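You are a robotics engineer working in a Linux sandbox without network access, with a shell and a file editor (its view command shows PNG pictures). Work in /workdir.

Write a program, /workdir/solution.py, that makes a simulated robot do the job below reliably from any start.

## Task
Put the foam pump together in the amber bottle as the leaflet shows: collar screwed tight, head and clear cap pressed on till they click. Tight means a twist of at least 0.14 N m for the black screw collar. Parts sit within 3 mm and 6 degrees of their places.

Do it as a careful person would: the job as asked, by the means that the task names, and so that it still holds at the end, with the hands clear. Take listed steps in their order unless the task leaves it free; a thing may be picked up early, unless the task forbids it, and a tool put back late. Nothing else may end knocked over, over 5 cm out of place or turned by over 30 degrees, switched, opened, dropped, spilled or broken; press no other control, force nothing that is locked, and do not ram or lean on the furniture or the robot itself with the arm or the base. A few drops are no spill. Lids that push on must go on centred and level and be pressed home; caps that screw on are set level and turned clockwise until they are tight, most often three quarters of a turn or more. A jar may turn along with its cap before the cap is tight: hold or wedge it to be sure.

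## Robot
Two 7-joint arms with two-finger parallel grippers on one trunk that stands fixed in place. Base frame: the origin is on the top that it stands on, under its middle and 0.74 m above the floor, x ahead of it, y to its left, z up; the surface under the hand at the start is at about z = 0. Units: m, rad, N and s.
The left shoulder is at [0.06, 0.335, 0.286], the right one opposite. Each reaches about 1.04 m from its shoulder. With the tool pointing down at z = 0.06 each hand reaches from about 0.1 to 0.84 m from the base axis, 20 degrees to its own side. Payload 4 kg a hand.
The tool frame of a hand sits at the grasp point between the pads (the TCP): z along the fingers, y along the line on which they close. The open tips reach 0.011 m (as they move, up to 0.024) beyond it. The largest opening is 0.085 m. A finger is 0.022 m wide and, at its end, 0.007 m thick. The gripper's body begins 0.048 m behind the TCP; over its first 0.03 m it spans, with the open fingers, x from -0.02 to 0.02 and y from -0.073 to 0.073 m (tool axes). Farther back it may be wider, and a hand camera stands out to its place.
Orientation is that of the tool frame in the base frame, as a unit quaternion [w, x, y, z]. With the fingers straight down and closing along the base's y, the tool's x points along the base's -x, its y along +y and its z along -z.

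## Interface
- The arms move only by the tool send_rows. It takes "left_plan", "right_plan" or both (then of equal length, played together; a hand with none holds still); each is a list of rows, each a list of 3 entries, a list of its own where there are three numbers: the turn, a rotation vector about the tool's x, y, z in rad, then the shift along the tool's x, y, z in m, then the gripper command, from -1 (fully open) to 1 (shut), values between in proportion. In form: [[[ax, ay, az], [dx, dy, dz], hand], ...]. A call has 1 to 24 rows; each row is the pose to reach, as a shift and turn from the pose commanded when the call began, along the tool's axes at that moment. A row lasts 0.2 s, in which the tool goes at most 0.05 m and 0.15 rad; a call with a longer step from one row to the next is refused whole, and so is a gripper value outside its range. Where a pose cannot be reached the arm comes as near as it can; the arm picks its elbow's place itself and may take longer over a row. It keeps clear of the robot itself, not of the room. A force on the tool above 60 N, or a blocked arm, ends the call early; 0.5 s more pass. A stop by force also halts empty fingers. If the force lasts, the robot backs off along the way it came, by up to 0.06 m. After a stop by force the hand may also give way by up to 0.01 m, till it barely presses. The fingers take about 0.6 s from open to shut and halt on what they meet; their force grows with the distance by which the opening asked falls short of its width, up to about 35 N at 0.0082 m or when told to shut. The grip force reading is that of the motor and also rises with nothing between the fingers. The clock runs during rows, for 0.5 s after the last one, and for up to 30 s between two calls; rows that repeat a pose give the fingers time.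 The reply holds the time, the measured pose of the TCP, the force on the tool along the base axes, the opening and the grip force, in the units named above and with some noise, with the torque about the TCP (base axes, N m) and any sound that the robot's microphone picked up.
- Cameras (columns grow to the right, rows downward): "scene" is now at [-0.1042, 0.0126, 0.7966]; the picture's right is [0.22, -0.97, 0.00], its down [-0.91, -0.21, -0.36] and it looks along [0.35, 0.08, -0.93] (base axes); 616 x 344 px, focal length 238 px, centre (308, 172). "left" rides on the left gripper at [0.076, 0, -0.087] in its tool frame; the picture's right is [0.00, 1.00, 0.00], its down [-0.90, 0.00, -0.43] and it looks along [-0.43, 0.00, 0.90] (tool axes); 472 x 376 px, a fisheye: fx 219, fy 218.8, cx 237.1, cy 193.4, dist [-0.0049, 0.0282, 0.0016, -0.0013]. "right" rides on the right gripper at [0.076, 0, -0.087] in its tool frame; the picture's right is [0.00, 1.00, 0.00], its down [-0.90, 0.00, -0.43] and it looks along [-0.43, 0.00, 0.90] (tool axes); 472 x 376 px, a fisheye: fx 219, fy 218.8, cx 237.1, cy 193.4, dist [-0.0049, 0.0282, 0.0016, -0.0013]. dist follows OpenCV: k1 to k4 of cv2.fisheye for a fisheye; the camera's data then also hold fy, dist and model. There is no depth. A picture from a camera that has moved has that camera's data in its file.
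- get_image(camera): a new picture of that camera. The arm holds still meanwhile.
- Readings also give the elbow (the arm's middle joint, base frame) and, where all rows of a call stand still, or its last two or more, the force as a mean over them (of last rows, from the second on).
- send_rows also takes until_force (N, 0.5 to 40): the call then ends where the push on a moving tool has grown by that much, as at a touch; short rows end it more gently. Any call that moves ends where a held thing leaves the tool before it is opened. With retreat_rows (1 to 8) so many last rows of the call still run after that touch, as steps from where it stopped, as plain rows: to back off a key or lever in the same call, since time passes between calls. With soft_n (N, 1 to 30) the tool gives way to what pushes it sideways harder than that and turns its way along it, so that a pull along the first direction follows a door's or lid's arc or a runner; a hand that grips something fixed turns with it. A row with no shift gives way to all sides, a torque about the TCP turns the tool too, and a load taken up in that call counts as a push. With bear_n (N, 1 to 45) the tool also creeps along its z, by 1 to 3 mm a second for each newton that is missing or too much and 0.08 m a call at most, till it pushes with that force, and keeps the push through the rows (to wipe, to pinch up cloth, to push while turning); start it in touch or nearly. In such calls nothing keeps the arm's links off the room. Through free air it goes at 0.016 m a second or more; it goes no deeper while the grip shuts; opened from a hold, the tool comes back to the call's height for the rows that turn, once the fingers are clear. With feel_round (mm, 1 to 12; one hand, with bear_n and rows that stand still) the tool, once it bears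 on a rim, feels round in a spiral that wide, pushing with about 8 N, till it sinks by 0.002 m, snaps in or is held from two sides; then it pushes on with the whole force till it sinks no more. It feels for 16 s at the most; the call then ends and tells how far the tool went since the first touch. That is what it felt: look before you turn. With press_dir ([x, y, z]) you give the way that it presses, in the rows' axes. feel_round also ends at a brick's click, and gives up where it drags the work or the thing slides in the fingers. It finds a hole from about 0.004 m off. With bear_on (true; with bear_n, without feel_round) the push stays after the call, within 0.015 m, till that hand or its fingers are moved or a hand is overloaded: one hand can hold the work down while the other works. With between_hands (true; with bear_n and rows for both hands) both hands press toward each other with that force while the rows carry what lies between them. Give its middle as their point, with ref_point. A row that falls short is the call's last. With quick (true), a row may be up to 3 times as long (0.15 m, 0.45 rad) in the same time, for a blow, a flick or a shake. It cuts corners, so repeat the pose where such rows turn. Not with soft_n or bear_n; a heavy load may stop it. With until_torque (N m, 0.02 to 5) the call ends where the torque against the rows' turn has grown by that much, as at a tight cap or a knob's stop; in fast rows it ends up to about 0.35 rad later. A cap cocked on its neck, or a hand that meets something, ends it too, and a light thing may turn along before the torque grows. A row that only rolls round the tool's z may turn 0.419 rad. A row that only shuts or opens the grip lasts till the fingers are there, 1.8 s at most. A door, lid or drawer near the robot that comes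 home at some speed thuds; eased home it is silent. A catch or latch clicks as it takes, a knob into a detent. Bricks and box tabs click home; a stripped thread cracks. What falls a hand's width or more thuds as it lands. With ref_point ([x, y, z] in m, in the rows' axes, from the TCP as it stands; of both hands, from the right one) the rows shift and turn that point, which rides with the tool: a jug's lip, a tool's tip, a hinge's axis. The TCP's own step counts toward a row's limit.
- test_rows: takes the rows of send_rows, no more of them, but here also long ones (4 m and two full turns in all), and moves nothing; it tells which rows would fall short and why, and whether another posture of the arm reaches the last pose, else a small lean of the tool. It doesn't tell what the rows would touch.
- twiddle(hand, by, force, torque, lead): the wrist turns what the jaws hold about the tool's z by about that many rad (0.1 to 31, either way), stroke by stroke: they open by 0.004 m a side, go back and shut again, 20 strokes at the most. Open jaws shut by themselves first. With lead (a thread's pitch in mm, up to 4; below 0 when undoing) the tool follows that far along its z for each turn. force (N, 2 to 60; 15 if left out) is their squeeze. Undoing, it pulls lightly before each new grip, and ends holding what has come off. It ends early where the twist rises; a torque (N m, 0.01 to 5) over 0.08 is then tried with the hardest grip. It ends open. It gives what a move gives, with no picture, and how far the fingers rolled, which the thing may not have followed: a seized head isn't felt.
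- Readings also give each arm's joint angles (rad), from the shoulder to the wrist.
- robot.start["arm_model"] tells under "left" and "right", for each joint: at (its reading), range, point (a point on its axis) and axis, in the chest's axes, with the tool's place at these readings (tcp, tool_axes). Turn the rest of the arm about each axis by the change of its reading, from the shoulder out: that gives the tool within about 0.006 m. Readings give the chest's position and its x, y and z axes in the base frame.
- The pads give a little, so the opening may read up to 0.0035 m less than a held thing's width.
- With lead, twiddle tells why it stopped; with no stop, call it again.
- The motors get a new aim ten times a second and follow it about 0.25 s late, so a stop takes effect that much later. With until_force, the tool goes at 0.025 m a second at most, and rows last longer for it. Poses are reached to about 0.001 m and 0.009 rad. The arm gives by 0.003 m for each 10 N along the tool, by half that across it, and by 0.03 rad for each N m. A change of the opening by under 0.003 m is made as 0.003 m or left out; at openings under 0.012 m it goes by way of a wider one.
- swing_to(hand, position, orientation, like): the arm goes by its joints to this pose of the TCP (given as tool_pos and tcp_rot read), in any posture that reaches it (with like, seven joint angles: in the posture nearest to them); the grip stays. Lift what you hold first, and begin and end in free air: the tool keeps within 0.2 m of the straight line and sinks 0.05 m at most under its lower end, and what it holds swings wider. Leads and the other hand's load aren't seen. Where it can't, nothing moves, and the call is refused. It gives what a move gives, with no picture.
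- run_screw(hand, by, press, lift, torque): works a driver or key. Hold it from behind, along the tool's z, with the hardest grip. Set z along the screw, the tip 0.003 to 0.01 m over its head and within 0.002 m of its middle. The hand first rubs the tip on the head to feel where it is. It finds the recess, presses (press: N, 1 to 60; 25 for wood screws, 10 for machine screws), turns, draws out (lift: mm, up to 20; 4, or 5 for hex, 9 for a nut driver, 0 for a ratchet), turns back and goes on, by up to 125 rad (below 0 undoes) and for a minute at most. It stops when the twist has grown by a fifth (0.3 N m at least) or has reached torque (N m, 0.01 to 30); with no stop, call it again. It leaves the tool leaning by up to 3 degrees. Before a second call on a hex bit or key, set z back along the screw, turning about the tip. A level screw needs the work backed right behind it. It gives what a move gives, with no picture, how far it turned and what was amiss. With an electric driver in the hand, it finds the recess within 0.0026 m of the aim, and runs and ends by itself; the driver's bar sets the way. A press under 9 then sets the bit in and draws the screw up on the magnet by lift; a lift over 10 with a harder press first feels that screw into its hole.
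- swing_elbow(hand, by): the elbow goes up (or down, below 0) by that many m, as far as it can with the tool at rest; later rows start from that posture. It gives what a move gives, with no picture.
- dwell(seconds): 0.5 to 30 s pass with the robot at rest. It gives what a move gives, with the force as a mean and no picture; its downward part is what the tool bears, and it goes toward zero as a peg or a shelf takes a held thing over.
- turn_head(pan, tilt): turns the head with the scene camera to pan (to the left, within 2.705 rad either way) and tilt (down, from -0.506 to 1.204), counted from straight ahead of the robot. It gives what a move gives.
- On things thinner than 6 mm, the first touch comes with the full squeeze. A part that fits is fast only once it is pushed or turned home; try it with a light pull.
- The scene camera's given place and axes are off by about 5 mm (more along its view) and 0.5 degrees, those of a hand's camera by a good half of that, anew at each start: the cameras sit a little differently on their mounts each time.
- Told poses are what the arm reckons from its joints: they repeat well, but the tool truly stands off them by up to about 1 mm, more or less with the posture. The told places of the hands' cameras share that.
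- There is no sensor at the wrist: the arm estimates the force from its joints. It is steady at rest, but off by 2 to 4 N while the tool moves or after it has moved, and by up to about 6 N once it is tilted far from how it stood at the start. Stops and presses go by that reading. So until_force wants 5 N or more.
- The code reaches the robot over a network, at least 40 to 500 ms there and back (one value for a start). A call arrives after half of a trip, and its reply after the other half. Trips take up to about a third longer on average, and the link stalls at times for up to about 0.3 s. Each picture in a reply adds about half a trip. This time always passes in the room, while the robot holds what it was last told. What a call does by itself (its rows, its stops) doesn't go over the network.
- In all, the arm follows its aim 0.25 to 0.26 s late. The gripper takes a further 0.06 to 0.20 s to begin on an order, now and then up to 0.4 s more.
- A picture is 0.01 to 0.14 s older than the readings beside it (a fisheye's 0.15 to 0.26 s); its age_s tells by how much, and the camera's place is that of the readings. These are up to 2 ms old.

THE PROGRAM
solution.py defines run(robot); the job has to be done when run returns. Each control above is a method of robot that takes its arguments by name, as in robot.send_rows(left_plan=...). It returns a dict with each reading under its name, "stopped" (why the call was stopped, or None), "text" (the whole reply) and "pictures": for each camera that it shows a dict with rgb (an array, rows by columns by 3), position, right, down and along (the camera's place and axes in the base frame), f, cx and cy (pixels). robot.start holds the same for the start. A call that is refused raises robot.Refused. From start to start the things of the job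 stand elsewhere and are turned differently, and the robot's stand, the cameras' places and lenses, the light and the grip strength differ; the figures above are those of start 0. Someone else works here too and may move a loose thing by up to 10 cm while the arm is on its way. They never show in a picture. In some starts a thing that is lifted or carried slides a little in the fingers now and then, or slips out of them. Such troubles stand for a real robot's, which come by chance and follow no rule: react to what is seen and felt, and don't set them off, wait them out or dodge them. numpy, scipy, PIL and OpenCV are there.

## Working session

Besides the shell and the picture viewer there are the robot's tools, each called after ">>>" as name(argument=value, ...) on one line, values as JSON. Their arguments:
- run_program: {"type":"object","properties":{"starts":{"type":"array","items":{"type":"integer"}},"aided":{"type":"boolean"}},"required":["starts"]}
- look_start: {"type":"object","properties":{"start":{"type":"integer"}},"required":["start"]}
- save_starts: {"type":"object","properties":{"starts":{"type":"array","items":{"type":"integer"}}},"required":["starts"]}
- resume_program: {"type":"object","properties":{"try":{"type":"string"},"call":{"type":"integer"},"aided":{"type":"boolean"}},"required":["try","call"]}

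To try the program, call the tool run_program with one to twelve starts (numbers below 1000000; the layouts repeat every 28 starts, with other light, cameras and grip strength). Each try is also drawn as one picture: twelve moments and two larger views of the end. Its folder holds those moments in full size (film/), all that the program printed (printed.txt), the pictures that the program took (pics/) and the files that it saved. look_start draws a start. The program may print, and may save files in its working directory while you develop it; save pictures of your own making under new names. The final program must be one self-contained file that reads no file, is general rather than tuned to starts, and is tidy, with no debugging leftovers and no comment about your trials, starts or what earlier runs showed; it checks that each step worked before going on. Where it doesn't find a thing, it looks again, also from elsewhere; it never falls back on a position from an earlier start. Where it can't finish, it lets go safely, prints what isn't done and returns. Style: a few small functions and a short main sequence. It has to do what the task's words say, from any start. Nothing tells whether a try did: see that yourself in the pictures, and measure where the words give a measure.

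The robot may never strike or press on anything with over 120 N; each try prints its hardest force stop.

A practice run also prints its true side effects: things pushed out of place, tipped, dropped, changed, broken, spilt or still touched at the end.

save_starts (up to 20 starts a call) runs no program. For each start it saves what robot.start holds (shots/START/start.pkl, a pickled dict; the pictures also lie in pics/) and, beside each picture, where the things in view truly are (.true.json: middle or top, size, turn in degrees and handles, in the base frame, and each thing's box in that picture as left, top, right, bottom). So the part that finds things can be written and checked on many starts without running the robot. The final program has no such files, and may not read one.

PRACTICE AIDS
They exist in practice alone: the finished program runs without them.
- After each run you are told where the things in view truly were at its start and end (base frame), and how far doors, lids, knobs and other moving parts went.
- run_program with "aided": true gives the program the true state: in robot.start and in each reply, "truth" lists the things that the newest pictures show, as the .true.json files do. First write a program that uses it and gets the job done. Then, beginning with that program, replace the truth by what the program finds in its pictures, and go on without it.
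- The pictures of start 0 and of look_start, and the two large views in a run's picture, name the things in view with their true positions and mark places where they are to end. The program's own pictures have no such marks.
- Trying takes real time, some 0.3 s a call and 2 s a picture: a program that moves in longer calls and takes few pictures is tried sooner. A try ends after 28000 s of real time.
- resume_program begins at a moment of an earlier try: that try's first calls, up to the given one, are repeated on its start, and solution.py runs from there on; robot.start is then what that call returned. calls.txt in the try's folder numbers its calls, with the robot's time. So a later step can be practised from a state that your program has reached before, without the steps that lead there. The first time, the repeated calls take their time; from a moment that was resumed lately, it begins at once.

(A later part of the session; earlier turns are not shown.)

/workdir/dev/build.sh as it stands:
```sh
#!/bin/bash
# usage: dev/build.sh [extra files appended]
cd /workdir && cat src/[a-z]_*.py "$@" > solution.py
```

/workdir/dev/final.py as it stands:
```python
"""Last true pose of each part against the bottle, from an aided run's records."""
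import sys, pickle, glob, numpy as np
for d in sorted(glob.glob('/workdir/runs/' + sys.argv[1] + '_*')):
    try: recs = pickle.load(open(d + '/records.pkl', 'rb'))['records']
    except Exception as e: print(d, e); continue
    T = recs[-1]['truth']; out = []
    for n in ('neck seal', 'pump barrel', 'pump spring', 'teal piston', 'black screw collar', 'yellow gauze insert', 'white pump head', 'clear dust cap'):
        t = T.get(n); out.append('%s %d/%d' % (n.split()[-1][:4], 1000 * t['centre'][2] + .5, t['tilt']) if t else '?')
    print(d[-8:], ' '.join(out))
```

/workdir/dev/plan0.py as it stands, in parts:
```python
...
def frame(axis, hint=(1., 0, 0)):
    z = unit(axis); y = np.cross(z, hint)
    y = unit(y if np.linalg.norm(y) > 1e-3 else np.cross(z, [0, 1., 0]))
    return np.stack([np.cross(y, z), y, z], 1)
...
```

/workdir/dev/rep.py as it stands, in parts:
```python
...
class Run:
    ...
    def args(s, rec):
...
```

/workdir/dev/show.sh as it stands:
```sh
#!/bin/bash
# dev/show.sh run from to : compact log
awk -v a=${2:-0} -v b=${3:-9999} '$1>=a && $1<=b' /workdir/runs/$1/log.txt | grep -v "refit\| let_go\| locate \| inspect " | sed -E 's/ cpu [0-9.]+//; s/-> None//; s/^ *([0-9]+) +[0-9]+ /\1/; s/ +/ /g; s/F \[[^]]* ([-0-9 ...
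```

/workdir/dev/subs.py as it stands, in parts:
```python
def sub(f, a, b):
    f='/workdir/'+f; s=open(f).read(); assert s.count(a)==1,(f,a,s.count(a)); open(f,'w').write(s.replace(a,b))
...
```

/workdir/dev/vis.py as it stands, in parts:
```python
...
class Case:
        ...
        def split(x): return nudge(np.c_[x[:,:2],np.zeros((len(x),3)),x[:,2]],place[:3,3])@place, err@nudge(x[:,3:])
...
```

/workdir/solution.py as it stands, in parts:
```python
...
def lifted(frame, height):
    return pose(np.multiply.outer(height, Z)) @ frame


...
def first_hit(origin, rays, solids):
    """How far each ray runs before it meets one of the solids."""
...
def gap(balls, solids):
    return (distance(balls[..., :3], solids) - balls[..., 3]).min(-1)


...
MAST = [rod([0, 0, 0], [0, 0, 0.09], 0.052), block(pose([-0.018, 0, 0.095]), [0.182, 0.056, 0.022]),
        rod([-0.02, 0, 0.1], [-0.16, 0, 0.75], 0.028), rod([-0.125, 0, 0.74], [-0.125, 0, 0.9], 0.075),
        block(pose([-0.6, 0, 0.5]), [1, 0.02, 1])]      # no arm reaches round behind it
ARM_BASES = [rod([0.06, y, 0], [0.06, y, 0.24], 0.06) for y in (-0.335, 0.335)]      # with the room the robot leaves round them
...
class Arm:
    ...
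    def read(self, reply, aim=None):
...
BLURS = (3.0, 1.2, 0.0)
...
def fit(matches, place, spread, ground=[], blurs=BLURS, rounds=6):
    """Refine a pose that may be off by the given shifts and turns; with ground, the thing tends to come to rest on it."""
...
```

>>> run_program(starts=[90,99,100,122,101,103,112,115,123,124,127,144], aided=true)

```text
start 90: the program ran to its end; ended at 1516 s after 577 calls; force stops 0; side effects: none; picture: runs/079_start90/film.png
truly, at the start (base frame, m): amber bottle middle [0.179, 0.177, 0.057], turned -114.0 degrees; neck seal middle [0.096, 0.006, 0.026], turned -85.0 degrees; pump barrel middle [0.152, -0.205, 0.019], turned -10.0 degrees; pump spring middle [0.103, -0.064, 0.035], turned -85.0 degrees; teal piston middle [0.208, 0.032, 0.035], turned 75.0 degrees; yellow gauze insert middle [0.109, -0.133, 0.031], turned -85.0 degrees; black screw collar middle [0.183, -0.056, 0.028], turned -85.0 degrees; white pump head middle [0.028, -0.206, 0.011], turned 15.0 degrees; clear dust cap middle [0.189, -0.126, 0.036], turned -85.0 degrees; leaflet middle [0.436, 0.196, 0.133], turned -76.0 degrees; pump drying board middle [0.146, -0.095, 0.047], turned -85.0 degrees
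truly, at the end (base frame, m): amber bottle middle [0.18, 0.186, 0.057], turned -119.0 degrees; teal piston middle [0.18, 0.187, 0.134], turned 154.0 degrees; black screw collar middle [0.18, 0.186, 0.119], turned -169.0 degrees; white pump head middle [0.183, 0.188, 0.161], turned 105.0 degrees; clear dust cap middle [0.18, 0.186, 0.156], turned -137.0 degrees
pump barrel: it slipped out of the fingers
pump spring: it slipped out of the fingers
teal piston: it slipped out of the fingers
The pump is put together.
calls 577 t 1515.5 cpu 194

start 99: the program ran to its end; ended at 1608 s after 569 calls; force stops 0; side effects: none; picture: runs/079_start99/film.png
truly, at the start (base frame, m): amber bottle middle [0.163, -0.221, 0.057], turned -42.0 degrees; neck seal middle [0.202, -0.335, 0.026], turned -48.0 degrees; pump barrel middle [0.424, -0.419, 0.017], turned -171.0 degrees; pump spring middle [0.248, -0.388, 0.035], turned -48.0 degrees; teal piston middle [0.281, -0.266, 0.035], turned -84.0 degrees; black screw collar middle [0.308, -0.334, 0.028], turned -48.0 degrees; white pump head middle [0.346, -0.461, 0.02], turned 77.0 degrees; clear dust cap middle [0.355, -0.387, 0.036], turned -48.0 degrees; leaflet middle [0.333, -0.001, 0.133], turned -38.0 degrees; pump drying board middle [0.301, -0.387, 0.047], turned -48.0 degrees
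truly, at the end (base frame, m): amber bottle middle [0.163, -0.219, 0.057], turned -40.0 degrees; teal piston middle [0.163, -0.219, 0.134], turned 75.0 degrees; yellow gauze insert middle [0.095, -0.281, 0.005], turned -79.0 degrees; black screw collar middle [0.163, -0.219, 0.12], turned -10.0 degrees; white pump head middle [0.346, -0.461, 0.02], turned 77.0 degrees; clear dust cap middle [0.355, -0.387, 0.036], turned -48.0 degrees; leaflet middle [0.333, -0.001, 0.133], turned -38.0 degrees
pump spring: it slipped out of the fingers
teal piston: it slipped out of the fingers
yellow gauze insert: it slipped out of the fingers
yellow gauze insert: neither hand can get at it
yellow gauze insert: neither hand can get at it
yellow gauze insert: neither hand can get at it
yellow gauze insert: neither hand can get at it
yellow gauze insert: neither hand can get at it
yellow gauze insert: neither hand can get at it
yellow gauze insert: neither hand can get at it
yellow gauze insert: neither hand can get at it
yellow gauze insert: neither hand can get at it
yellow gauze insert: neither hand can get at it
yellow gauze insert: neither hand can get at it
Stopped: gave up on the yellow gauze insert
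Not done: yellow gauze insert, white pump head, clear dust cap
calls 569 t 1607.8 cpu 247

start 100: the program ran to its end; ended at 2118 s after 764 calls; force stops 0; side effects: fp hood on the floor; picture: runs/079_start100/film.png
truly, at the start (base frame, m): amber bottle middle [0.154, 0.119, 0.057], turned -113.0 degrees; neck seal middle [0.112, 0.015, 0.026], turned -90.0 degrees; pump barrel middle [0.209, -0.22, 0.017], turned 89.0 degrees; pump spring middle [0.112, -0.055, 0.035], turned -90.0 degrees; teal piston middle [0.172, -0.003, 0.035], turned -2.0 degrees; yellow gauze insert middle [0.112, -0.125, 0.031], turned -90.0 degrees; black screw collar middle [0.156, -0.063, 0.028], turned -5.0 degrees; white pump head middle [0.217, -0.045, 0.021], turned -159.0 degrees; clear dust cap middle [0.244, -0.133, 0.032], turned 8.0 degrees; leaflet middle [0.443, 0.29, 0.133], turned -87.0 degrees; pump drying board middle [0.152, -0.09, 0.047], turned -90.0 degrees
truly, at the end (base frame, m): amber bottle middle [0.153, 0.119, 0.057], turned -113.0 degrees; teal piston middle [0.153, 0.119, 0.134], turned -7.0 degrees; black screw collar middle [0.153, 0.119, 0.119], turned -52.0 degrees; white pump head middle [0.15, 0.118, 0.161], turned -69.0 degrees; leaflet middle [0.443, 0.29, 0.133], turned -87.0 degrees
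yellow gauze insert: it slipped out of the fingers
white pump head: it slipped out of the fingers
white pump head: the fingers did not get hold of it
clear dust cap: it slipped out of the fingers
clear dust cap: the clear dust cap is nowhere to be seen
clear dust cap: the clear dust cap is nowhere to be seen
clear dust cap: the clear dust cap is nowhere to be seen
Stopped: gave up on the clear dust cap
Not done: clear dust cap
calls 764 t 2117.6 cpu 353

start 122: the program ran to its end; ended at 1619 s after 658 calls; force stops 0; side effects: none; picture: runs/079_start122/film.png
truly, at the start (base frame, m): amber bottle middle [0.121, -0.206, 0.057], turned -51.0 degrees; neck seal middle [0.183, -0.351, 0.026], turned -47.0 degrees; pump barrel middle [0.385, -0.45, 0.072], turned -47.0 degrees; pump spring middle [0.231, -0.402, 0.035], turned -47.0 degrees; teal piston middle [0.241, -0.327, 0.035], turned -39.0 degrees; yellow gauze insert middle [0.278, -0.453, 0.031], turned -47.0 degrees; black screw collar middle [0.29, -0.348, 0.028], turned -47.0 degrees; white pump head middle [0.38, -0.539, 0.015], turned -23.0 degrees; clear dust cap middle [0.337, -0.399, 0.036], turned -47.0 degrees; leaflet middle [0.312, -0.025, 0.133], turned -39.0 degrees; pump drying board middle [0.284, -0.4, 0.047], turned -47.0 degrees
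truly, at the end (base frame, m): amber bottle middle [0.12, -0.205, 0.057], turned -55.0 degrees; black screw collar middle [0.12, -0.205, 0.119], turned -2.0 degrees; white pump head middle [0.12, -0.202, 0.161], turned -179.0 degrees; clear dust cap middle [0.12, -0.205, 0.156], turned 34.0 degrees; leaflet middle [0.312, -0.025, 0.133], turned -39.0 degrees
yellow gauze insert: it slipped out of the fingers
white pump head: it slipped out of the fingers
clear dust cap: it slipped out of the fingers
clear dust cap: it does not go in
The pump is put together.
calls 658 t 1618.9 cpu 254

start 101: the program ran to its end; ended at 1331 s after 480 calls; force stops 0; side effects: none; picture: runs/079_start101/film.png
truly, at the start (base frame, m): amber bottle middle [0.156, 0.174, 0.057], turned -57.0 degrees; neck seal middle [0.112, 0.015, 0.026], turned -90.0 degrees; pump barrel middle [0.135, -0.195, 0.02], turned -132.0 degrees; pump spring middle [0.112, -0.055, 0.035], turned -90.0 degrees; teal piston middle [0.269, 0.07, 0.009], turned -32.0 degrees; yellow gauze insert middle [0.112, -0.125, 0.031], turned -90.0 degrees; black screw collar middle [0.247, -0.045, 0.023], turned -86.0 degrees; white pump head middle [0.063, -0.243, 0.011], turned -151.0 degrees; clear dust cap middle [0.192, -0.125, 0.036], turned -90.0 degrees; leaflet middle [0.448, 0.166, 0.133], turned -79.0 degrees; pump drying board middle [0.152, -0.09, 0.047], turned -90.0 degrees
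truly, at the end (base frame, m): amber bottle middle [0.152, 0.175, 0.057], turned -59.0 degrees; black screw collar middle [0.152, 0.175, 0.119], turned -113.0 degrees; white pump head middle [0.149, 0.176, 0.161], turned -106.0 degrees; clear dust cap middle [0.152, 0.175, 0.156], turned -39.0 degrees
The pump is put together.
calls 480 t 1330.8 cpu 162

start 103: the program ran to its end; ended at 1448 s after 543 calls; force stops 0; side effects: none; picture: runs/079_start103/film.png
truly, at the start (base frame, m): amber bottle middle [0.197, 0.152, 0.057], turned -123.0 degrees; neck seal middle [0.112, 0.015, 0.026], turned -90.0 degrees; pump barrel middle [0.192, -0.195, 0.072], turned -90.0 degrees; pump spring middle [0.112, -0.055, 0.035], turned -90.0 degrees; teal piston middle [0.22, 0.098, 0.009], turned -4.0 degrees; yellow gauze insert middle [0.112, -0.125, 0.031], turned -90.0 degrees; black screw collar middle [0.192, -0.055, 0.028], turned -90.0 degrees; white pump head middle [0.057, -0.156, 0.011], turned -177.0 degrees; clear dust cap middle [0.192, -0.125, 0.036], turned -90.0 degrees; leaflet middle [0.435, 0.272, 0.133], turned -89.0 degrees; pump drying board middle [0.152, -0.09, 0.047], turned -90.0 degrees
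truly, at the end (base frame, m): amber bottle middle [0.197, 0.153, 0.057], turned -123.0 degrees; black screw collar middle [0.197, 0.153, 0.119], turned -157.0 degrees; white pump head middle [0.198, 0.15, 0.161], turned 9.0 degrees; clear dust cap middle [0.197, 0.153, 0.156], turned -65.0 degrees
yellow gauze insert: it slipped out of the fingers
white pump head: it is not in its place
The pump is put together.
calls 543 t 1447.7 cpu 178

start 112: the program ran to its end; ended at 1322 s after 505 calls; force stops 0; side effects: none; picture: runs/079_start112/film.png
truly, at the start (base frame, m): amber bottle middle [0.168, 0.183, 0.057], turned -71.0 degrees; neck seal middle [0.112, 0.015, 0.026], turned -90.0 degrees; pump barrel middle [0.208, -0.236, 0.016], turned -108.0 degrees; pump spring middle [0.112, -0.055, 0.035], turned -90.0 degrees; teal piston middle [0.208, 0.049, 0.035], turned 17.0 degrees; yellow gauze insert middle [0.112, -0.125, 0.031], turned -90.0 degrees; black screw collar middle [0.192, -0.055, 0.028], turned -90.0 degrees; white pump head middle [0.114, -0.261, 0.015], turned -71.0 degrees; clear dust cap middle [0.192, -0.125, 0.036], turned -90.0 degrees; leaflet middle [0.405, 0.17, 0.133], turned -99.0 degrees
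truly, at the end (base frame, m): amber bottle middle [0.17, 0.189, 0.057], turned -77.0 degrees; teal piston middle [0.17, 0.189, 0.134], turned 6.0 degrees; black screw collar middle [0.17, 0.189, 0.119], turned -159.0 degrees; white pump head middle [0.167, 0.187, 0.161], turned -54.0 degrees; clear dust cap middle [0.17, 0.189, 0.156], turned -105.0 degrees
The pump is put together.
calls 505 t 1321.8 cpu 180

start 115: the program ran to its end; ended at 1304 s after 470 calls; force stops 0; side effects: none; picture: runs/079_start115/film.png
truly, at the start (base frame, m): amber bottle middle [0.179, 0.137, 0.057], turned -74.0 degrees; neck seal middle [0.102, 0.019, 0.026], turned -90.0 degrees; pump barrel middle [0.204, -0.224, 0.017], turned 84.0 degrees; pump spring middle [0.101, -0.051, 0.035], turned -90.0 degrees; teal piston middle [0.175, 0.049, 0.035], turned -122.0 degrees; yellow gauze insert middle [0.101, -0.121, 0.031], turned -90.0 degrees; black screw collar middle [0.181, -0.051, 0.028], turned -90.0 degrees; white pump head middle [0.098, -0.249, 0.015], turned -86.0 degrees; clear dust cap middle [0.181, -0.121, 0.036], turned -90.0 degrees; leaflet middle [0.417, 0.212, 0.133], turned -71.0 degrees; pump drying board middle [0.141, -0.086, 0.047], turned -90.0 degrees
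truly, at the end (base frame, m): amber bottle middle [0.179, 0.137, 0.057], turned -69.0 degrees; black screw collar middle [0.179, 0.137, 0.119], turned -162.0 degrees; white pump head middle [0.181, 0.14, 0.161], turned 157.0 degrees; clear dust cap middle [0.179, 0.137, 0.156], turned -75.0 degrees
The pump is put together.
calls 470 t 1303.5 cpu 169

start 123: the program ran to its end; ended at 1201 s after 523 calls; force stops 0; side effects: none; picture: runs/079_start123/film.png
truly, at the start (base frame, m): amber bottle middle [0.162, -0.202, 0.057], turned -76.0 degrees; neck seal middle [0.19, -0.364, 0.026], turned -43.0 degrees; pump barrel middle [0.327, -0.534, 0.017], turned 6.0 degrees; pump spring middle [0.241, -0.412, 0.035], turned -43.0 degrees; teal piston middle [0.172, -0.31, 0.026], turned 45.0 degrees; yellow gauze insert middle [0.292, -0.46, 0.031], turned -43.0 degrees; black screw collar middle [0.296, -0.354, 0.028], turned -43.0 degrees; white pump head middle [0.367, -0.503, 0.02], turned -112.0 degrees; clear dust cap middle [0.347, -0.402, 0.036], turned -43.0 degrees; leaflet middle [0.308, 0.025, 0.133], turned -25.0 degrees; pump drying board middle [0.294, -0.407, 0.047], turned -43.0 degrees
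truly, at the end (base frame, m): amber bottle middle [0.164, -0.203, 0.057], turned -74.0 degrees; black screw collar middle [0.164, -0.203, 0.119], turned 163.0 degrees; white pump head middle [0.162, -0.205, 0.161], turned -35.0 degrees; clear dust cap middle [0.164, -0.203, 0.156], turned 10.0 degrees; leaflet middle [0.308, 0.025, 0.133], turned -25.0 degrees
The pump is put together.
calls 523 t 1201.1 cpu 152

start 124: the program ran to its end; ended at 1477 s after 625 calls; force stops 0; side effects: none; picture: runs/079_start124/film.png
truly, at the start (base frame, m): amber bottle middle [0.166, -0.204, 0.057], turned -27.0 degrees; neck seal middle [0.19, -0.35, 0.026], turned -40.0 degrees; pump barrel middle [0.403, -0.422, 0.072], turned -40.0 degrees; pump spring middle [0.244, -0.395, 0.035], turned -40.0 degrees; teal piston middle [0.268, -0.266, 0.035], turned -13.0 degrees; yellow gauze insert middle [0.298, -0.439, 0.031], turned -40.0 degrees; black screw collar middle [0.295, -0.333, 0.028], turned -40.0 degrees; white pump head middle [0.437, -0.551, 0.011], turned -16.0 degrees; clear dust cap middle [0.349, -0.378, 0.036], turned -40.0 degrees; leaflet middle [0.267, 0.049, 0.133], turned -32.0 degrees; pump drying board middle [0.297, -0.386, 0.047], turned -40.0 degrees
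truly, at the end (base frame, m): amber bottle middle [0.167, -0.203, 0.057], turned -35.0 degrees; black screw collar middle [0.167, -0.203, 0.12], turned -70.0 degrees; white pump head middle [0.164, -0.206, 0.161], turned -36.0 degrees; clear dust cap middle [0.167, -0.203, 0.156], turned -3.0 degrees; leaflet middle [0.267, 0.049, 0.133], turned -32.0 degrees; leaflet middle [0.482, 0.121, 0.813], turned -45.0 degrees
neck seal: it slipped out of the fingers
The pump is put together.
calls 625 t 1477.1 cpu 160

start 127: the program ran to its end; ended at 1147 s after 453 calls; force stops 0; side effects: none; picture: runs/079_start127/film.png
truly, at the start (base frame, m): amber bottle middle [0.163, -0.221, 0.057], turned -42.0 degrees; neck seal middle [0.202, -0.335, 0.026], turned -48.0 degrees; pump barrel middle [0.424, -0.419, 0.017], turned -171.0 degrees; pump spring middle [0.248, -0.388, 0.035], turned -48.0 degrees; teal piston middle [0.281, -0.266, 0.035], turned -84.0 degrees; black screw collar middle [0.308, -0.334, 0.028], turned -48.0 degrees; white pump head middle [0.346, -0.461, 0.02], turned 77.0 degrees; clear dust cap middle [0.355, -0.387, 0.036], turned -48.0 degrees; leaflet middle [0.333, -0.001, 0.133], turned -38.0 degrees; pump drying board middle [0.301, -0.387, 0.047], turned -48.0 degrees
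truly, at the end (base frame, m): amber bottle middle [0.16, -0.221, 0.057], turned -38.0 degrees; black screw collar middle [0.16, -0.221, 0.119], turned -55.0 degrees; white pump head middle [0.158, -0.223, 0.161], turned -47.0 degrees; clear dust cap middle [0.16, -0.221, 0.156], turned 176.0 degrees; leaflet middle [0.333, -0.001, 0.133], turned -38.0 degrees
The pump is put together.
calls 453 t 1147.0 cpu 151

start 144: the program ran to its end; ended at 1300 s after 480 calls; force stops 0; side effects: none; picture: runs/079_start144/film.png
truly, at the start (base frame, m): amber bottle middle [0.176, -0.236, 0.057], turned -37.0 degrees; neck seal middle [0.196, -0.348, 0.026], turned -44.0 degrees; pump barrel middle [0.472, -0.42, 0.012], turned -11.0 degrees; pump spring middle [0.247, -0.396, 0.035], turned -44.0 degrees; teal piston middle [0.342, -0.469, 0.035], turned -26.0 degrees; yellow gauze insert middle [0.297, -0.444, 0.031], turned -44.0 degrees; black screw collar middle [0.302, -0.338, 0.028], turned -44.0 degrees; white pump head middle [0.385, -0.558, 0.015], turned -38.0 degrees; clear dust cap middle [0.353, -0.386, 0.036], turned -44.0 degrees; leaflet middle [0.205, 0.073, 0.133], turned -40.0 degrees; pump drying board middle [0.3, -0.391, 0.047], turned -44.0 degrees
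truly, at the end (base frame, m): amber bottle middle [0.177, -0.239, 0.057], turned -33.0 degrees; black screw collar middle [0.177, -0.239, 0.119], turned 70.0 degrees; white pump head middle [0.176, -0.235, 0.161], turned 178.0 degrees; clear dust cap middle [0.177, -0.239, 0.156], turned -32.0 degrees; leaflet middle [0.205, 0.073, 0.133], turned -40.0 degrees
The pump is put together.
calls 480 t 1300.3 cpu 183
```

```bash
cd /workdir; python3 dev/final.py 079; dev/show.sh 079_start124 0 200 170 | awk '/add seal/{f=1} f' | grep -v "spot .* False" | head -60
```

```text
start100 seal 112/0 barr 69/0 spri 92/0 pist 134/0 coll 119/0 inse 160/0 head 161/2 cap -715/90
start101 seal 112/0 barr 69/0 spri 92/0 pist 134/0 coll 119/0 inse 160/0 head 161/0 cap 156/0
start103 seal 112/0 barr 69/0 spri 92/0 pist 134/0 coll 119/0 inse 160/180 head 161/1 cap 156/0
start112 seal 112/0 barr 69/0 spri 98/2 pist 134/1 coll 119/0 inse 160/1 head 161/0 cap 156/0
start115 seal 112/0 barr 69/0 spri 92/0 pist 134/0 coll 119/0 inse 160/0 head 161/1 cap 156/0
start122 seal 112/0 barr 69/0 spri 92/0 pist 134/0 coll 119/0 inse 160/0 head 161/0 cap 156/0
start123 seal 112/0 barr 69/0 spri 92/0 pist 134/0 coll 119/0 inse 160/0 head 161/0 cap 156/0
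start124 seal 112/0 barr 69/0 spri 94/0 pist 134/1 coll 120/0 inse 160/0 head 161/0 cap 156/0
start127 seal 112/0 barr 69/0 spri 92/1 pist 134/0 coll 119/0 inse 160/0 head 161/0 cap 156/0
start144 seal 112/0 barr 69/0 spri 92/0 pist 134/0 coll 119/0 inse 160/0 head 161/1 cap 156/0
_start90 seal 112/0 barr 69/0 spri 92/0 pist 134/0 coll 119/0 inse 160/0 head 161/0 cap 156/0
_start99 seal 112/0 barr 69/0 spri 92/0 pist 134/0 coll 120/0 inse 5/90 head 20/90 cap 36/0
48add seal 
53 spot seal -> True q0.54/576 [0.6 -0.4 -0.5] tilt 0/0
53 pick seal left w10.0 g4.4 tilt -0 vert 0 h 17 op 5
54 grip left [20.0] -> [20.3] gf 0.0 Fz -2.9
56 refused swing_to it found no way there; nothing moved
57 refused swing_to it found no way there; nothing moved
60 refused swing_to it found no way there; nothing moved
65 confirm seal -> q0.55/297 [0.2 -1.8 -0.5] tilt 0/0
67 move left touch 6.0 True at [204.4 -354.1 54.6] short [-0.2 0.2 -0.1] Fz -0.8 w [20.3]
68 move left touch 6.0 False at [204.6 -354.4 50.1] short [0.0 -0.1 7.4] Fz -0.2 w [20.3]
70 grip left [8.3] -> [9.7] gf 29.4 Fz -1.5
71 STOP send_rows stopped in row 6 (left hand): the held thing left the tool; the commanded pose is now the measured one
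71 TROUBLE it slipped out of the fingers
71recover 
76 spot bottle -> True q0.37/837 [0.0 -0.5 -0.5] tilt 0/0
76add seal 
82 spot seal -> True q0.51/547 [0.2 -0.1 -0.5] tilt 0/0
82 pick seal left w10.0 g4.4 tilt -0 vert 0 h 17 op 5
83 grip left [20.0] -> [19.6] gf 0.0 Fz -0.8
85 confirm seal -> q0.57/297 [-0.3 -1.4 -0.5] tilt 0/0
87 move left touch 6.0 True at [204.8 -354.7 54.5] short [-0.3 0.1 -0.2] Fz -0.2 w [19.6]
88 move left touch 6.0 False at [205.0 -354.8 50.1] short [-0.1 0.0 7.4] Fz 1. w [19.6]
90 grip left [8.3] -> [9.7] gf 8.8 Fz 0.
91 put left 
96 watchers left -> 
98 check_hold left -> q0.35/488 [-0.3 -0.4 1.0] tilt 0/0
98 confirm bottle -> q0.37/785 [0.5 -0.4 -0.5] tilt 0/0
100 move left touch 6.0 False at [181.0 -206.9 136.7] short [0.2 -0.2 2.7] Fz -1.1 w [9.7]
101 grip left [13.5] -> [13.1] gf 0.0 Fz -1.9
102 move left touch 30 True at [181.0 -206.6 121.8] short [0.0 0.3 0.2] Fz -1.9 w [13.1]
104 grip left [20.0] -> [19.9] gf 0.1 Fz -1.9
108 swing astray right [-0.853 -0.464 2.478 1.981 0.476 1.426 0.503] [ 0.011 -1.03 1.793 1.968 -1. 1.519 -2.669] got [ 0.182 -0.721 2.26 1.967 -1.148 1.927 -2.468]
111 swing astray right [ 0.182 -0.721 2.26 1.967 -1.148 1.927 -2.468] [ 0.011 -1.03 1.793 1.968 -1. 1.519 -2.669] got [ 0.168 -0.74 2.227 1.962 -1.14 1.904 -2.482]
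114 confirm bottle -> q0.41/1506 [0.2 -0.1 -0.5] tilt 0/0
114 spot_fitted seal -> q0.59/674 [0.2 -0.5 -0.3] tilt 0/0 true [0.166, -0.204, 0.112]
114add barrel 
123 spot barrel -> True q0.37/1255 [1.0 -0.8 -0.0] tilt 0/0
123 pick barrel left w28.5 g2.4 tilt -45 vert 45 h126 op 9
124 grip left [46.5] -> [47.1] gf 0.1 Fz -2.2
126 refused swing_to it found no way there; nothing moved
128 refused swing_to it found no way there; nothing moved
129 swing astray right [ 0.22 0.194 1.599 2.098 -0.831 1.541 -2.222] [ 0.011 -1.03 1.793 1.968 -1. 1.519 -2.669] got [ 0.347 -0.41 2.354 1.99 -1.089 1.946 -2.323]
131 refused swing_to it found no way there; nothing moved
132 refused swing_to it found no way there; nothing moved
135 swing astray right [ 0.155 -0.269 2.515 2.105 -1.241 1.475 -1.922] [ 0.011 -1.03 1.793 1.968 -1. 1.519 -2.669] got [ 0.19 -0.716 2.272 1.962 -1.148 1.936 -2.464]
138 confirm barrel -> q0.33/375 [-0.4 0.3 -0.0] tilt 0/0
140 move left touch 6.0 True at [398.9 -412.2 147.6] short [-0.3 0.4 -0.6] Fz -2.2 w [47.1]
141 grip left [25.5] -> [27.9] gf 15.5 Fz -2.2
142 put left 
143 swing astray right [ 0.19 -0.716 2.272 1.962 -1.148 1.936 -2.464] [ 0.011 -1.03 1.793 1.968 -1. 1.519 -2.669] got [ 0.166 -0.737 2.229 1.962 -1.141 1.904 -2.478]
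147 watchers left -> 
149 check_hold left -> q0.33/749 [0.2 1.1 -0.2] tilt 0/1
149 confirm bottle -> q0.28/554 [0.6 -0.1 -0.5] tilt 0/0
151 move left touch 6.0 True at [173.8 -196.3 144.7] short [0.6 0.0 1.3] Fz 1.5 w [27.9]
153 grip left [46.5] -> [47.1] gf 0.0 Fz -1.1
160 confirm bottle -> q0.24/1885 [1.0 -0.6 -0.5] tilt 0/0
160 spot_fitted barrel -> q0.38/769 [0.8 -1.4 0.3] tilt 1/0 true [0.166, -0.205, 0.069]
160add spring 
165 spot spring -> True q0.41/161 [0.6 -0.5 -0.0] tilt 0/0
165 pick spring left w10.0 g1.7 tilt -30 vert 30 h 56 op 9
```

```bash
cd /workdir; dev/show.sh 079_start100 0 900 170 | grep -A12 "DROP clear\|did not get hold" | grep -v "spot .* False"| head -40; dev/show.sh 079_start100 0 900 170 | grep -B8 "did not get hold"; echo; dev/show.sh 079_start99 0 900 170 | grep -A8 "DROP yellow"; echo; dev/show.sh 079_start103 0 900 170 | grep -B16 -A12 "not in its"
```

```text
385 TROUBLE the fingers did not get hold of it
385recover 
391 spot bottle -> True q0.23/1825 [-0.5 0.3 -0.5] tilt 0/0
395 confirm bottle -> q0.24/1608 [-0.1 0.4 -0.5] tilt 0/0
395 spot_fitted gauze -> q0.26/144 [0.9 0.1 1.0] tilt 2/0 true [0.152, 0.119, 0.16]
395add head 
400 spot head -> True q0.21/472 [-0.4 0.4 -0.4] tilt 90/90
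400 pick head right w30.5 g1.5 tilt 90 vert 4 h 23 op 6
401 grip right [42.5] -> [42.9] gf 0.1 Fz 2.1
404 confirm head -> q0.28/282 [0.6 0.8 -0.4] tilt 90/90
406 move right touch 6.0 True at [157.9 -37.3 35.0] short [0.3 -0.4 -0.2] Fz -1.3 w [42.5]
407 grip right [21.5] -> [31.6] gf 37.5 Fz -1.3
408 put right 
--
475 DROP clear dust cap at [250.8 -130.2 95.9]
476 SLID cap [17.8 -18.3 65.1] up in tool [ 0.246 -0.039 -0.968] tilt 90 w 0.0757 in send_rows
476 TROUBLE it slipped out of the fingers
476recover 
477 TRUTH moved cap [0.221, -0.16, 0.032] -> [0.125, -0.305, -0.716] tilt 90
477 heard thud, thud, thud
483 spot bottle -> True q0.17/2063 [-0.2 0.8 -0.5] tilt 0/0
483add cap 
505 spot cap -> True q0.23/111 [-109.0 276.9 742.5] tilt 0/90
376 spot head -> True q0.18/429 [1.1 1.7 -4.3] tilt 90/90
376 pick head right w24.0 g0.9 tilt 90 vert 0 h 20 op 9
377 grip right [42.0] -> [42.1] gf 0.1 Fz 0.1
380 confirm head -> q0.26/245 [2.9 2.5 -4.3] tilt 90/90
382 move right touch 6.0 True at [158.2 -38.8 34.6] short [-0.3 0.1 -0.6] Fz 1.2 w [42.1]
383 TRUTH moved head [0.159, -0.045, 0.02] -> [0.163, -0.044, 0.02] tilt 89
383 grip right [21.0] -> [31.2] gf 38.8 Fz 2.1
384 grip right [42.0] -> [42.5] gf 0.0 Fz -1.
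385 TROUBLE the fingers did not get hold of it

418 DROP yellow gauze insert at [255.6 -255.0 185.7]
419 SLID gauze [-58.7 -151.3 145.5] up in tool [ 0.16 -0.017 -0.987] tilt 132 w 0.04 in send_rows
419 heard thud
419 TROUBLE it slipped out of the fingers
419recover 
420 TRUTH moved gauze [0.1, -0.28, 0.01] -> [0.095, -0.281, 0.005] tilt 90
424 spot bottle -> True q0.23/1597 [0.5 -0.1 -0.5] tilt 0/0
424add gauze 
429 spot gauze -> False q0.04/80 [152.6 -104.8 -1.4] tilt 89/90

369 move left touch 6.0 False at [205.9 171.6 187.6] short [-0.9 -0.3 5.0] Fz -0.1 w [30.4]
372 check_hold left -> q0.14/489 [-1.0 -3.0 0.8] tilt 0/5
372 confirm bottle -> q0.18/1599 [0.6 2.2 -0.5] tilt 0/0
374 move left touch 6.0 False at [206.7 172.0 188.6] short [-1.1 -0.9 6.6] Fz -1.5 w [30.4]
377 move left touch 6.0 False at [207.9 172.4 188.9] short [-1.2 -0.5 6.9] Fz 0.5 w [30.4]
380 move left touch 6.0 False at [207.9 172.8 188.5] short [-0.5 -1.2 6.5] Fz -0.4 w [30.4]
383 move left touch 6.0 False at [207.0 173.7 188.7] short [-0.1 -0.3 6.7] Fz 0.2 w [30.4]
386 move left touch 6.0 False at [205.4 172.6 188.6] short [-1.1 -0.3 6.6] Fz 0.3 w [30.4]
389 move left touch 6.0 False at [207.1 171.2 187.1] short [-0.0 -0.6 5.1] Fz -1.4 w [30.4]
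392 move left touch 6.0 False at [208.1 170.6 188.5] short [-0.3 -1.2 6.5] Fz -0.8 w [30.4]
394 move left touch 18.0 True at [207.8 171.2 183.4] short [-0.9 -0.4 4.9] Fz 9.7 w [30.7]
396 grip left [48.5] -> [48.3] gf 0.1 Fz -1.9
403 confirm bottle -> q0.14/1787 [1.0 -0.0 -0.5] tilt 0/0
403 spot_fitted head -> q0.22/517 [0.6 0.5 -2.4] tilt 3/12 true [0.201, 0.155, 0.17]
408 confirm bottle -> q0.16/3539 [1.1 0.0 -0.5] tilt 0/0
408 spot_fitted head -> q0.28/1027 [1.2 -0.0 -1.1] tilt 8/12 true [0.201, 0.155, 0.17]
408 TROUBLE it is not in its place
408recover 
415 spot bottle -> True q0.19/1399 [0.7 1.5 -0.5] tilt 0/0
420 confirm bottle -> q0.16/1700 [0.1 0.7 -0.5] tilt 0/0
420 spot_fitted head -> q0.30/482 [0.6 0.6 -1.9] tilt 8/12 true [0.201, 0.155, 0.17]
424 confirm bottle -> q0.16/3523 [-0.1 1.0 -0.5] tilt 0/0
424 spot_fitted head -> q0.30/996 [0.2 0.9 -1.8] tilt 7/12 true [0.201, 0.155, 0.17]
424 pick head right w24.0 g0.4 tilt -0 vert 7 h 20 op 9
425 grip right [42.0] -> [41.9] gf 0.0 Fz 0.2
429 confirm head -> q0.33/229 [0.8 -0.4 -1.8] tilt 7/12
431 move right touch 6.0 True at [199.1 158.5 187.0] short [-0.1 0.5 -0.1] Fz 1.5 w [41.9]
432 grip right [21.0] -> [24.3] gf 17.4 Fz 1.5
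438 confirm bottle -> q0.25/1663 [0.8 -0.5 -0.5] tilt 0/0
```

```bash
cd /workdir; dev/show.sh 079_start112 0 900 170 | awk '/add spring/{f=1} /add collar/{f=0} f'; dev/show.sh 079_start112 0 900 170 | grep -i "spring" | tail -3;  dev/show.sh 079_start124 0 900 170 | awk '/add spring/{f=1} /add collar/{f=0} f' | grep -v "refused\|astray"; cat dev/final.py
```

```text
117add spring 
123 spot spring -> True q0.40/156 [0.6 1.1 0.0] tilt 0/0
123 pick spring right w10.0 g1.0 tilt -0 vert 0 h 52 op 9
124 grip right [28.0] -> [27.5] gf 0.1 Fz 0.2
126 confirm spring -> q0.36/74 [0.6 1.0 0.0] tilt 0/0
128 move right touch 6.0 True at [112.7 -53.8 75.7] short [0.1 0.2 0.2] Fz 0.2 w [27.5]
129 grip right [7.0] -> [9.2] gf 20.8 Fz 0.2
130 put right 
133 watchers right -> 
135 check_hold right -> q0.33/210 [0.9 0.9 -1.4] tilt 0/1
135 confirm bottle -> q0.25/1408 [-1.0 -0.4 -0.5] tilt 0/0
137 move right touch 6.0 True at [166.1 182.4 152.3] short [-0.4 0.0 1.3] Fz 3.3 w [9.2]
139 TRUTH moved spring [0.166, 0.182, 0.112] -> [0.167, 0.182, 0.092] tilt 1
139 grip right [28.0] -> [28.4] gf 0.1 Fz 0.1
145 confirm bottle -> q0.32/1767 [-1.6 0.0 -0.5] tilt 0/0
145 spot_fitted spring -> q0.27/95 [0.5 0.7 9.4] tilt 6/0 true [0.167, 0.182, 0.092]
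145add piston 
150 spot piston -> True q0.33/483 [-0.4 1.3 0.0] tilt 0/0
150 pick piston right w13.5 g0.1 tilt -0 vert 0 h 38 op 9
151 grip right [31.5] -> [31.3] gf 0.1 Fz -0.2
153 confirm piston -> q0.38/264 [0.2 0.9 0.0] tilt 0/0
155 move right touch 6.0 True at [208.0 50.1 61.1] short [-0.2 0.2 -0.4] Fz 1.4 w [31.3]
156 grip right [10.5] -> [13.5] gf 18.7 Fz 1.5
157 put right 
160 watchers right -> 
162 check_hold right -> q0.23/367 [0.3 0.6 -1.1] tilt 0/0
162 confirm bottle -> q0.25/1402 [-0.6 0.0 -0.5] tilt 0/0
164 TRUTH moved barrel [0.167, 0.182, 0.069] -> [0.167, 0.184, 0.073] tilt 2
164 TRUTH moved spring [0.167, 0.182, 0.092] -> [0.167, 0.184, 0.096] tilt 2
164 move right touch 6.0 False at [165.7 183.2 169.6] short [-0.6 0.4 10.2] Fz -0.7 w [13.5]
167 check_hold right -> q0.21/362 [1.0 0.1 -0.6] tilt 0/0
167 confirm bottle -> q0.20/1396 [0.5 0.9 -0.5] tilt 0/0
169 TRUTH moved barrel [0.169, 0.184, 0.074] -> [0.169, 0.184, 0.069] tilt 1
169 move right touch 6.0 False at [167.8 184.2 166.3] short [-0.3 0.3 7.1] Fz 1.1 w [13.5]
172 move right touch 6.0 True at [169.4 184.3 160.2] short [-0.0 0.4 1.0] Fz 2.8 w [13.5]
174 grip right [31.5] -> [32.1] gf 0.1 Fz 0.6
182 confirm bottle -> q0.21/1709 [0.7 -0.8 -0.5] tilt 0/0
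182 spot_fitted piston -> q0.34/276 [0.7 -1.0 0.1] tilt 2/0 true [0.169, 0.183, 0.134]
139 TRUTH moved spring [0.166, 0.182, 0.112] -> [0.167, 0.182, 0.092] tilt 1
145 spot_fitted spring -> q0.27/95 [0.5 0.7 9.4] tilt 6/0 true [0.167, 0.182, 0.092]
164 TRUTH moved spring [0.167, 0.182, 0.092] -> [0.167, 0.184, 0.096] tilt 2
160add spring 
165 spot spring -> True q0.41/161 [0.6 -0.5 -0.0] tilt 0/0
165 pick spring left w10.0 g1.7 tilt -30 vert 30 h 56 op 9
166 grip left [28.0] -> [27.9] gf 0.2 Fz -3.7
181 confirm spring -> [0.6 -0.5 -0.0] tilt 0/0
183 move left touch 6.0 True at [246.2 -388.1 77.7] short [0.4 0.2 0.1] Fz -1.1 w [27.9]
184 grip left [7.0] -> [9.7] gf 36.0 Fz -1.9
185 put left 
189 watchers left -> 
191 check_hold left -> q0.29/190 [0.1 -0.5 -1.3] tilt 0/1
191 confirm bottle -> q0.25/771 [-0.1 -0.1 -0.5] tilt 0/0
193 move left touch 6.0 True at [172.6 -201.5 153.1] short [0.5 0.1 -0.2] Fz -0.1 w [9.7]
195 TRUTH moved spring [0.165, -0.204, 0.111] -> [0.166, -0.204, 0.092] tilt 1
195 grip left [28.0] -> [27.9] gf 0.1 Fz -0.2
206 confirm bottle -> q0.38/1749 [0.5 -0.4 -0.5] tilt 0/0
206 spot_fitted spring -> q0.26/169 [3.8 -4.0 26.7] tilt 34/0 true [0.166, -0.204, 0.092]
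206add piston 
211 spot piston -> True q0.29/450 [0.2 0.3 0.0] tilt 0/0
211 pick piston left w13.5 g0.1 tilt -0 vert 0 h 38 op 9
212 grip left [31.5] -> [31.2] gf 0.1 Fz -1.3
214 confirm piston -> q0.33/263 [0.1 -1.0 0.0] tilt 0/0
216 move left touch 6.0 True at [266.9 -267.7 61.2] short [-0.2 0.3 -0.3] Fz -0.5 w [31.2]
217 grip left [10.5] -> [14.1] gf 15.8 Fz -0.5
218 put left 
223 watchers left -> 
225 check_hold left -> q0.21/424 [0.4 -0.2 0.3] tilt 0/0
225 confirm bottle -> q0.22/1387 [-0.0 -0.4 -0.5] tilt 0/0
227 move left touch 6.0 False at [165.8 -204.7 174.4] short [0.3 -0.2 16.6] Fz 0.4 w [14.1]
230 check_hold left -> q0.15/367 [-0.8 -0.2 0.3] tilt 0/0
230 confirm bottle -> q0.21/1410 [-0.7 -0.2 -0.5] tilt 0/0
232 move left touch 6.0 False at [164.8 -204.5 174.0] short [0.5 -0.3 16.2] Fz -0.4 w [14.1]
235 move left touch 6.0 False at [166.0 -204.6 174.1] short [0.4 -0.4 16.3] Fz -0.4 w [14.1]
238 move left touch 6.0 False at [165.2 -203.5 174.0] short [0.2 -0.5 16.2] Fz -0.9 w [14.1]
241 move left touch 6.0 False at [164.8 -203.3 174.2] short [1.1 -0.3 16.4] Fz -1. w [14.1]
244 move left touch 6.0 True at [163.3 -204.2 160.2] short [0.3 -0.0 2.4] Fz 3.8 w [14.1]
246 grip left [31.5] -> [31.9] gf 0.1 Fz -0.3
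267 confirm bottle -> q0.20/1679 [-1.3 -0.5 -0.5] tilt 0/0
267 spot_fitted piston -> q0.32/258 [-0.5 -0.5 -2.7] tilt 2/0 true [0.165, -0.204, 0.134]
"""Last true pose of each part against the bottle, from an aided run's records."""
import sys, pickle, glob, numpy as np
for d in sorted(glob.glob('/workdir/runs/' + sys.argv[1] + '_*')):
    try: recs = pickle.load(open(d + '/records.pkl', 'rb'))['records']
    except Exception as e: print(d, e); continue
    T = recs[-1]['truth']; out = []
    for n in ('neck seal', 'pump barrel', 'pump spring', 'teal piston', 'black screw collar', 'yellow gauze insert', 'white pump head', 'clear dust cap'):
        t = T.get(n); out.append('%s %d/%d' % (n.split()[-1][:4], 1000 * t['centre'][2] + .5, t['tilt']) if t else '?')
    print(d[-8:], ' '.join(out))
```

```bash
cd /workdir; dev/build.sh; python3 - <<'E'
import ast,re,collections,builtins
s=open('/workdir/solution.py').read(); t=ast.parse(s)
words=collections.Counter(re.findall(r'[A-Za-z_]\w*',s))
for n in ast.walk(t):
    if isinstance(n,(ast.FunctionDef,ast.ClassDef)) and words[n.name]<2: print('unused def',n.name)
    if isinstance(n,ast.FunctionDef):
        body={x.id for x in ast.walk(n) if isinstance(x,ast.Name) and isinstance(x.ctx,ast.Load)}
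        for a in n.args.args:
            if a.arg not in body and a.arg!='self': print('unused arg',n.name,a.arg)
        for x in ast.walk(n):
            if isinstance(x,ast.Name) and isinstance(x.ctx,ast.Store) and x.id not in body and x.id!='_': print('unused var',n.name,x.id)
        if n.end_lineno-n.lineno>24: print('long',n.name,n.end_lineno-n.lineno+1)
for n in t.body:
    if isinstance(n,ast.Assign):
        for x in ast.walk(n.targets[0]):
            if isinstance(x,ast.Name) and words[x.id]<2: print('unused const',x.id)
defined={x.id for x in ast.walk(t) if isinstance(x,ast.Name) and isinstance(x.ctx,ast.Store)}|{x.name for x in ast.walk(t) if isinstance(x,(ast.FunctionDef,ast.ClassDef,ast.ExceptHandler))}|{a.arg for x in ast.walk(t) if isinstance(x,ast.arguments) for a in x.args+[y for y in (x.vararg,x.kwarg) if y]+x.kwonlyargs}|{(a.asname or a.name) for x in ast.walk(t) if isinstance(x,(ast.Import,ast.ImportFrom)) for a in x.names}|set(dir(builtins))
print('undefined',{x.id for x in ast.walk(t) if isinstance(x,ast.Name)}-defined)
L=s.split('\n'); print(len(L),'lines; >140:',sum(len(l)>140 for l in L),'>150:',sum(len(l)>150 for l in L))
E
grep -n "print(\|open(\|truth\|trial\|earlier\|debug\|TODO" solution.py; awk 'length>148{print FILENAME": "FNR": "$0}' src/*.py
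```

```text
long route 34
unused def run
unused def __post_init__
undefined set()
1798 lines; >140: 15 >150: 2
1769:            print(f"{missing[0].name}: {trouble}")
1795:        print(f"Stopped: {trouble}")
1797:    print("Not done: " + ", ".join(part.name for part in missing) if missing else "The pump is put together.")
src/f_bench.py: 71:         cost = (0.3 if arm.part else 0.12) * travel + 5 * detour + 25 * np.maximum(0, 0.04 - room) + 3 * np.maximum(0, 0.3 - slack) + 2 * np.maximum(0, 0.4 - np.abs(q[:, 5]))
src/f_bench.py: 160:             clear = first_hit(eye, -frame[None, :3, 2], screens + MAST + ARM_BASES)[0] > span - 0.04 and gap(hand, solids + MAST + ARM_BASES) > 0.025
src/g_watch.py: 243:         finds += [fit(matches, lifted(guess, rise), [0.003, 0.003, 0.004, 0.15, 0.15, 0.1], blurs=(BLURS[1], *BLURS[1:])) for rise in np.arange(0, 0.03, 0.004)]
```

```bash
cd /workdir; cat > /tmp/e.py <<'E'
exec(open('/workdir/dev/subs.py').read())
f='src/f_bench.py'
sub(f,'''        cost = (0.3 if arm.part else 0.12) * travel + 5 * detour + 25 * np.maximum(0, 0.04 - room) + 3 * np.maximum(0, 0.3 - slack) + 2 * np.maximum(0, 0.4 - np.abs(q[:, 5]))
''','''        cost = (0.3 if arm.part else 0.12) * travel + 5 * detour + 25 * np.maximum(0, 0.04 - room)
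        cost += 3 * np.maximum(0, 0.3 - slack) + 2 * np.maximum(0, 0.4 - np.abs(q[:, 5]))
''')
sub(f,'''            clear = first_hit(eye, -frame[None, :3, 2], screens + MAST + ARM_BASES)[0] > span - 0.04 and gap(hand, solids + MAST + ARM_BASES) > 0.025
''','''            in_sight = first_hit(eye, -frame[None, :3, 2], screens + MAST + ARM_BASES)[0] > span - 0.04
            clear = in_sight and gap(hand, solids + MAST + ARM_BASES) > 0.025
''')
sub('src/g_watch.py','''        finds += [fit(matches, lifted(guess, rise), [0.003, 0.003, 0.004, 0.15, 0.15, 0.1], blurs=(BLURS[1], *BLURS[1:])) for rise in np.arange(0, 0.03, 0.004)]
''','''        finds += [fit(matches, lifted(guess, rise), [0.003, 0.003, 0.004, 0.15, 0.15, 0.1], blurs=(BLURS[1], *BLURS[1:]))
                  for rise in np.arange(0, 0.03, 0.004)]
''')
E
python3 /tmp/e.py; dev/build.sh; python3 -c "
import importlib.util as u; s=u.spec_from_file_location('s','/workdir/solution.py'); m=u.module_from_spec(s); s.loader.exec_module(m); print(m.run)"; tail -5 solution.py; md5sum solution.py; cp solution.py /tmp/sol_080.py
```

```text
<function run at 0x7f043d757060>
        assemble(bench, missing)
    except Exception as trouble:
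        print(f"Stopped: {trouble}")
    withdraw(bench)
    print("Not done: " + ", ".join(part.name for part in missing) if missing else "The pump is put together.")
ef8a7d4346383dd53d56e8a450b780e8  solution.py
```

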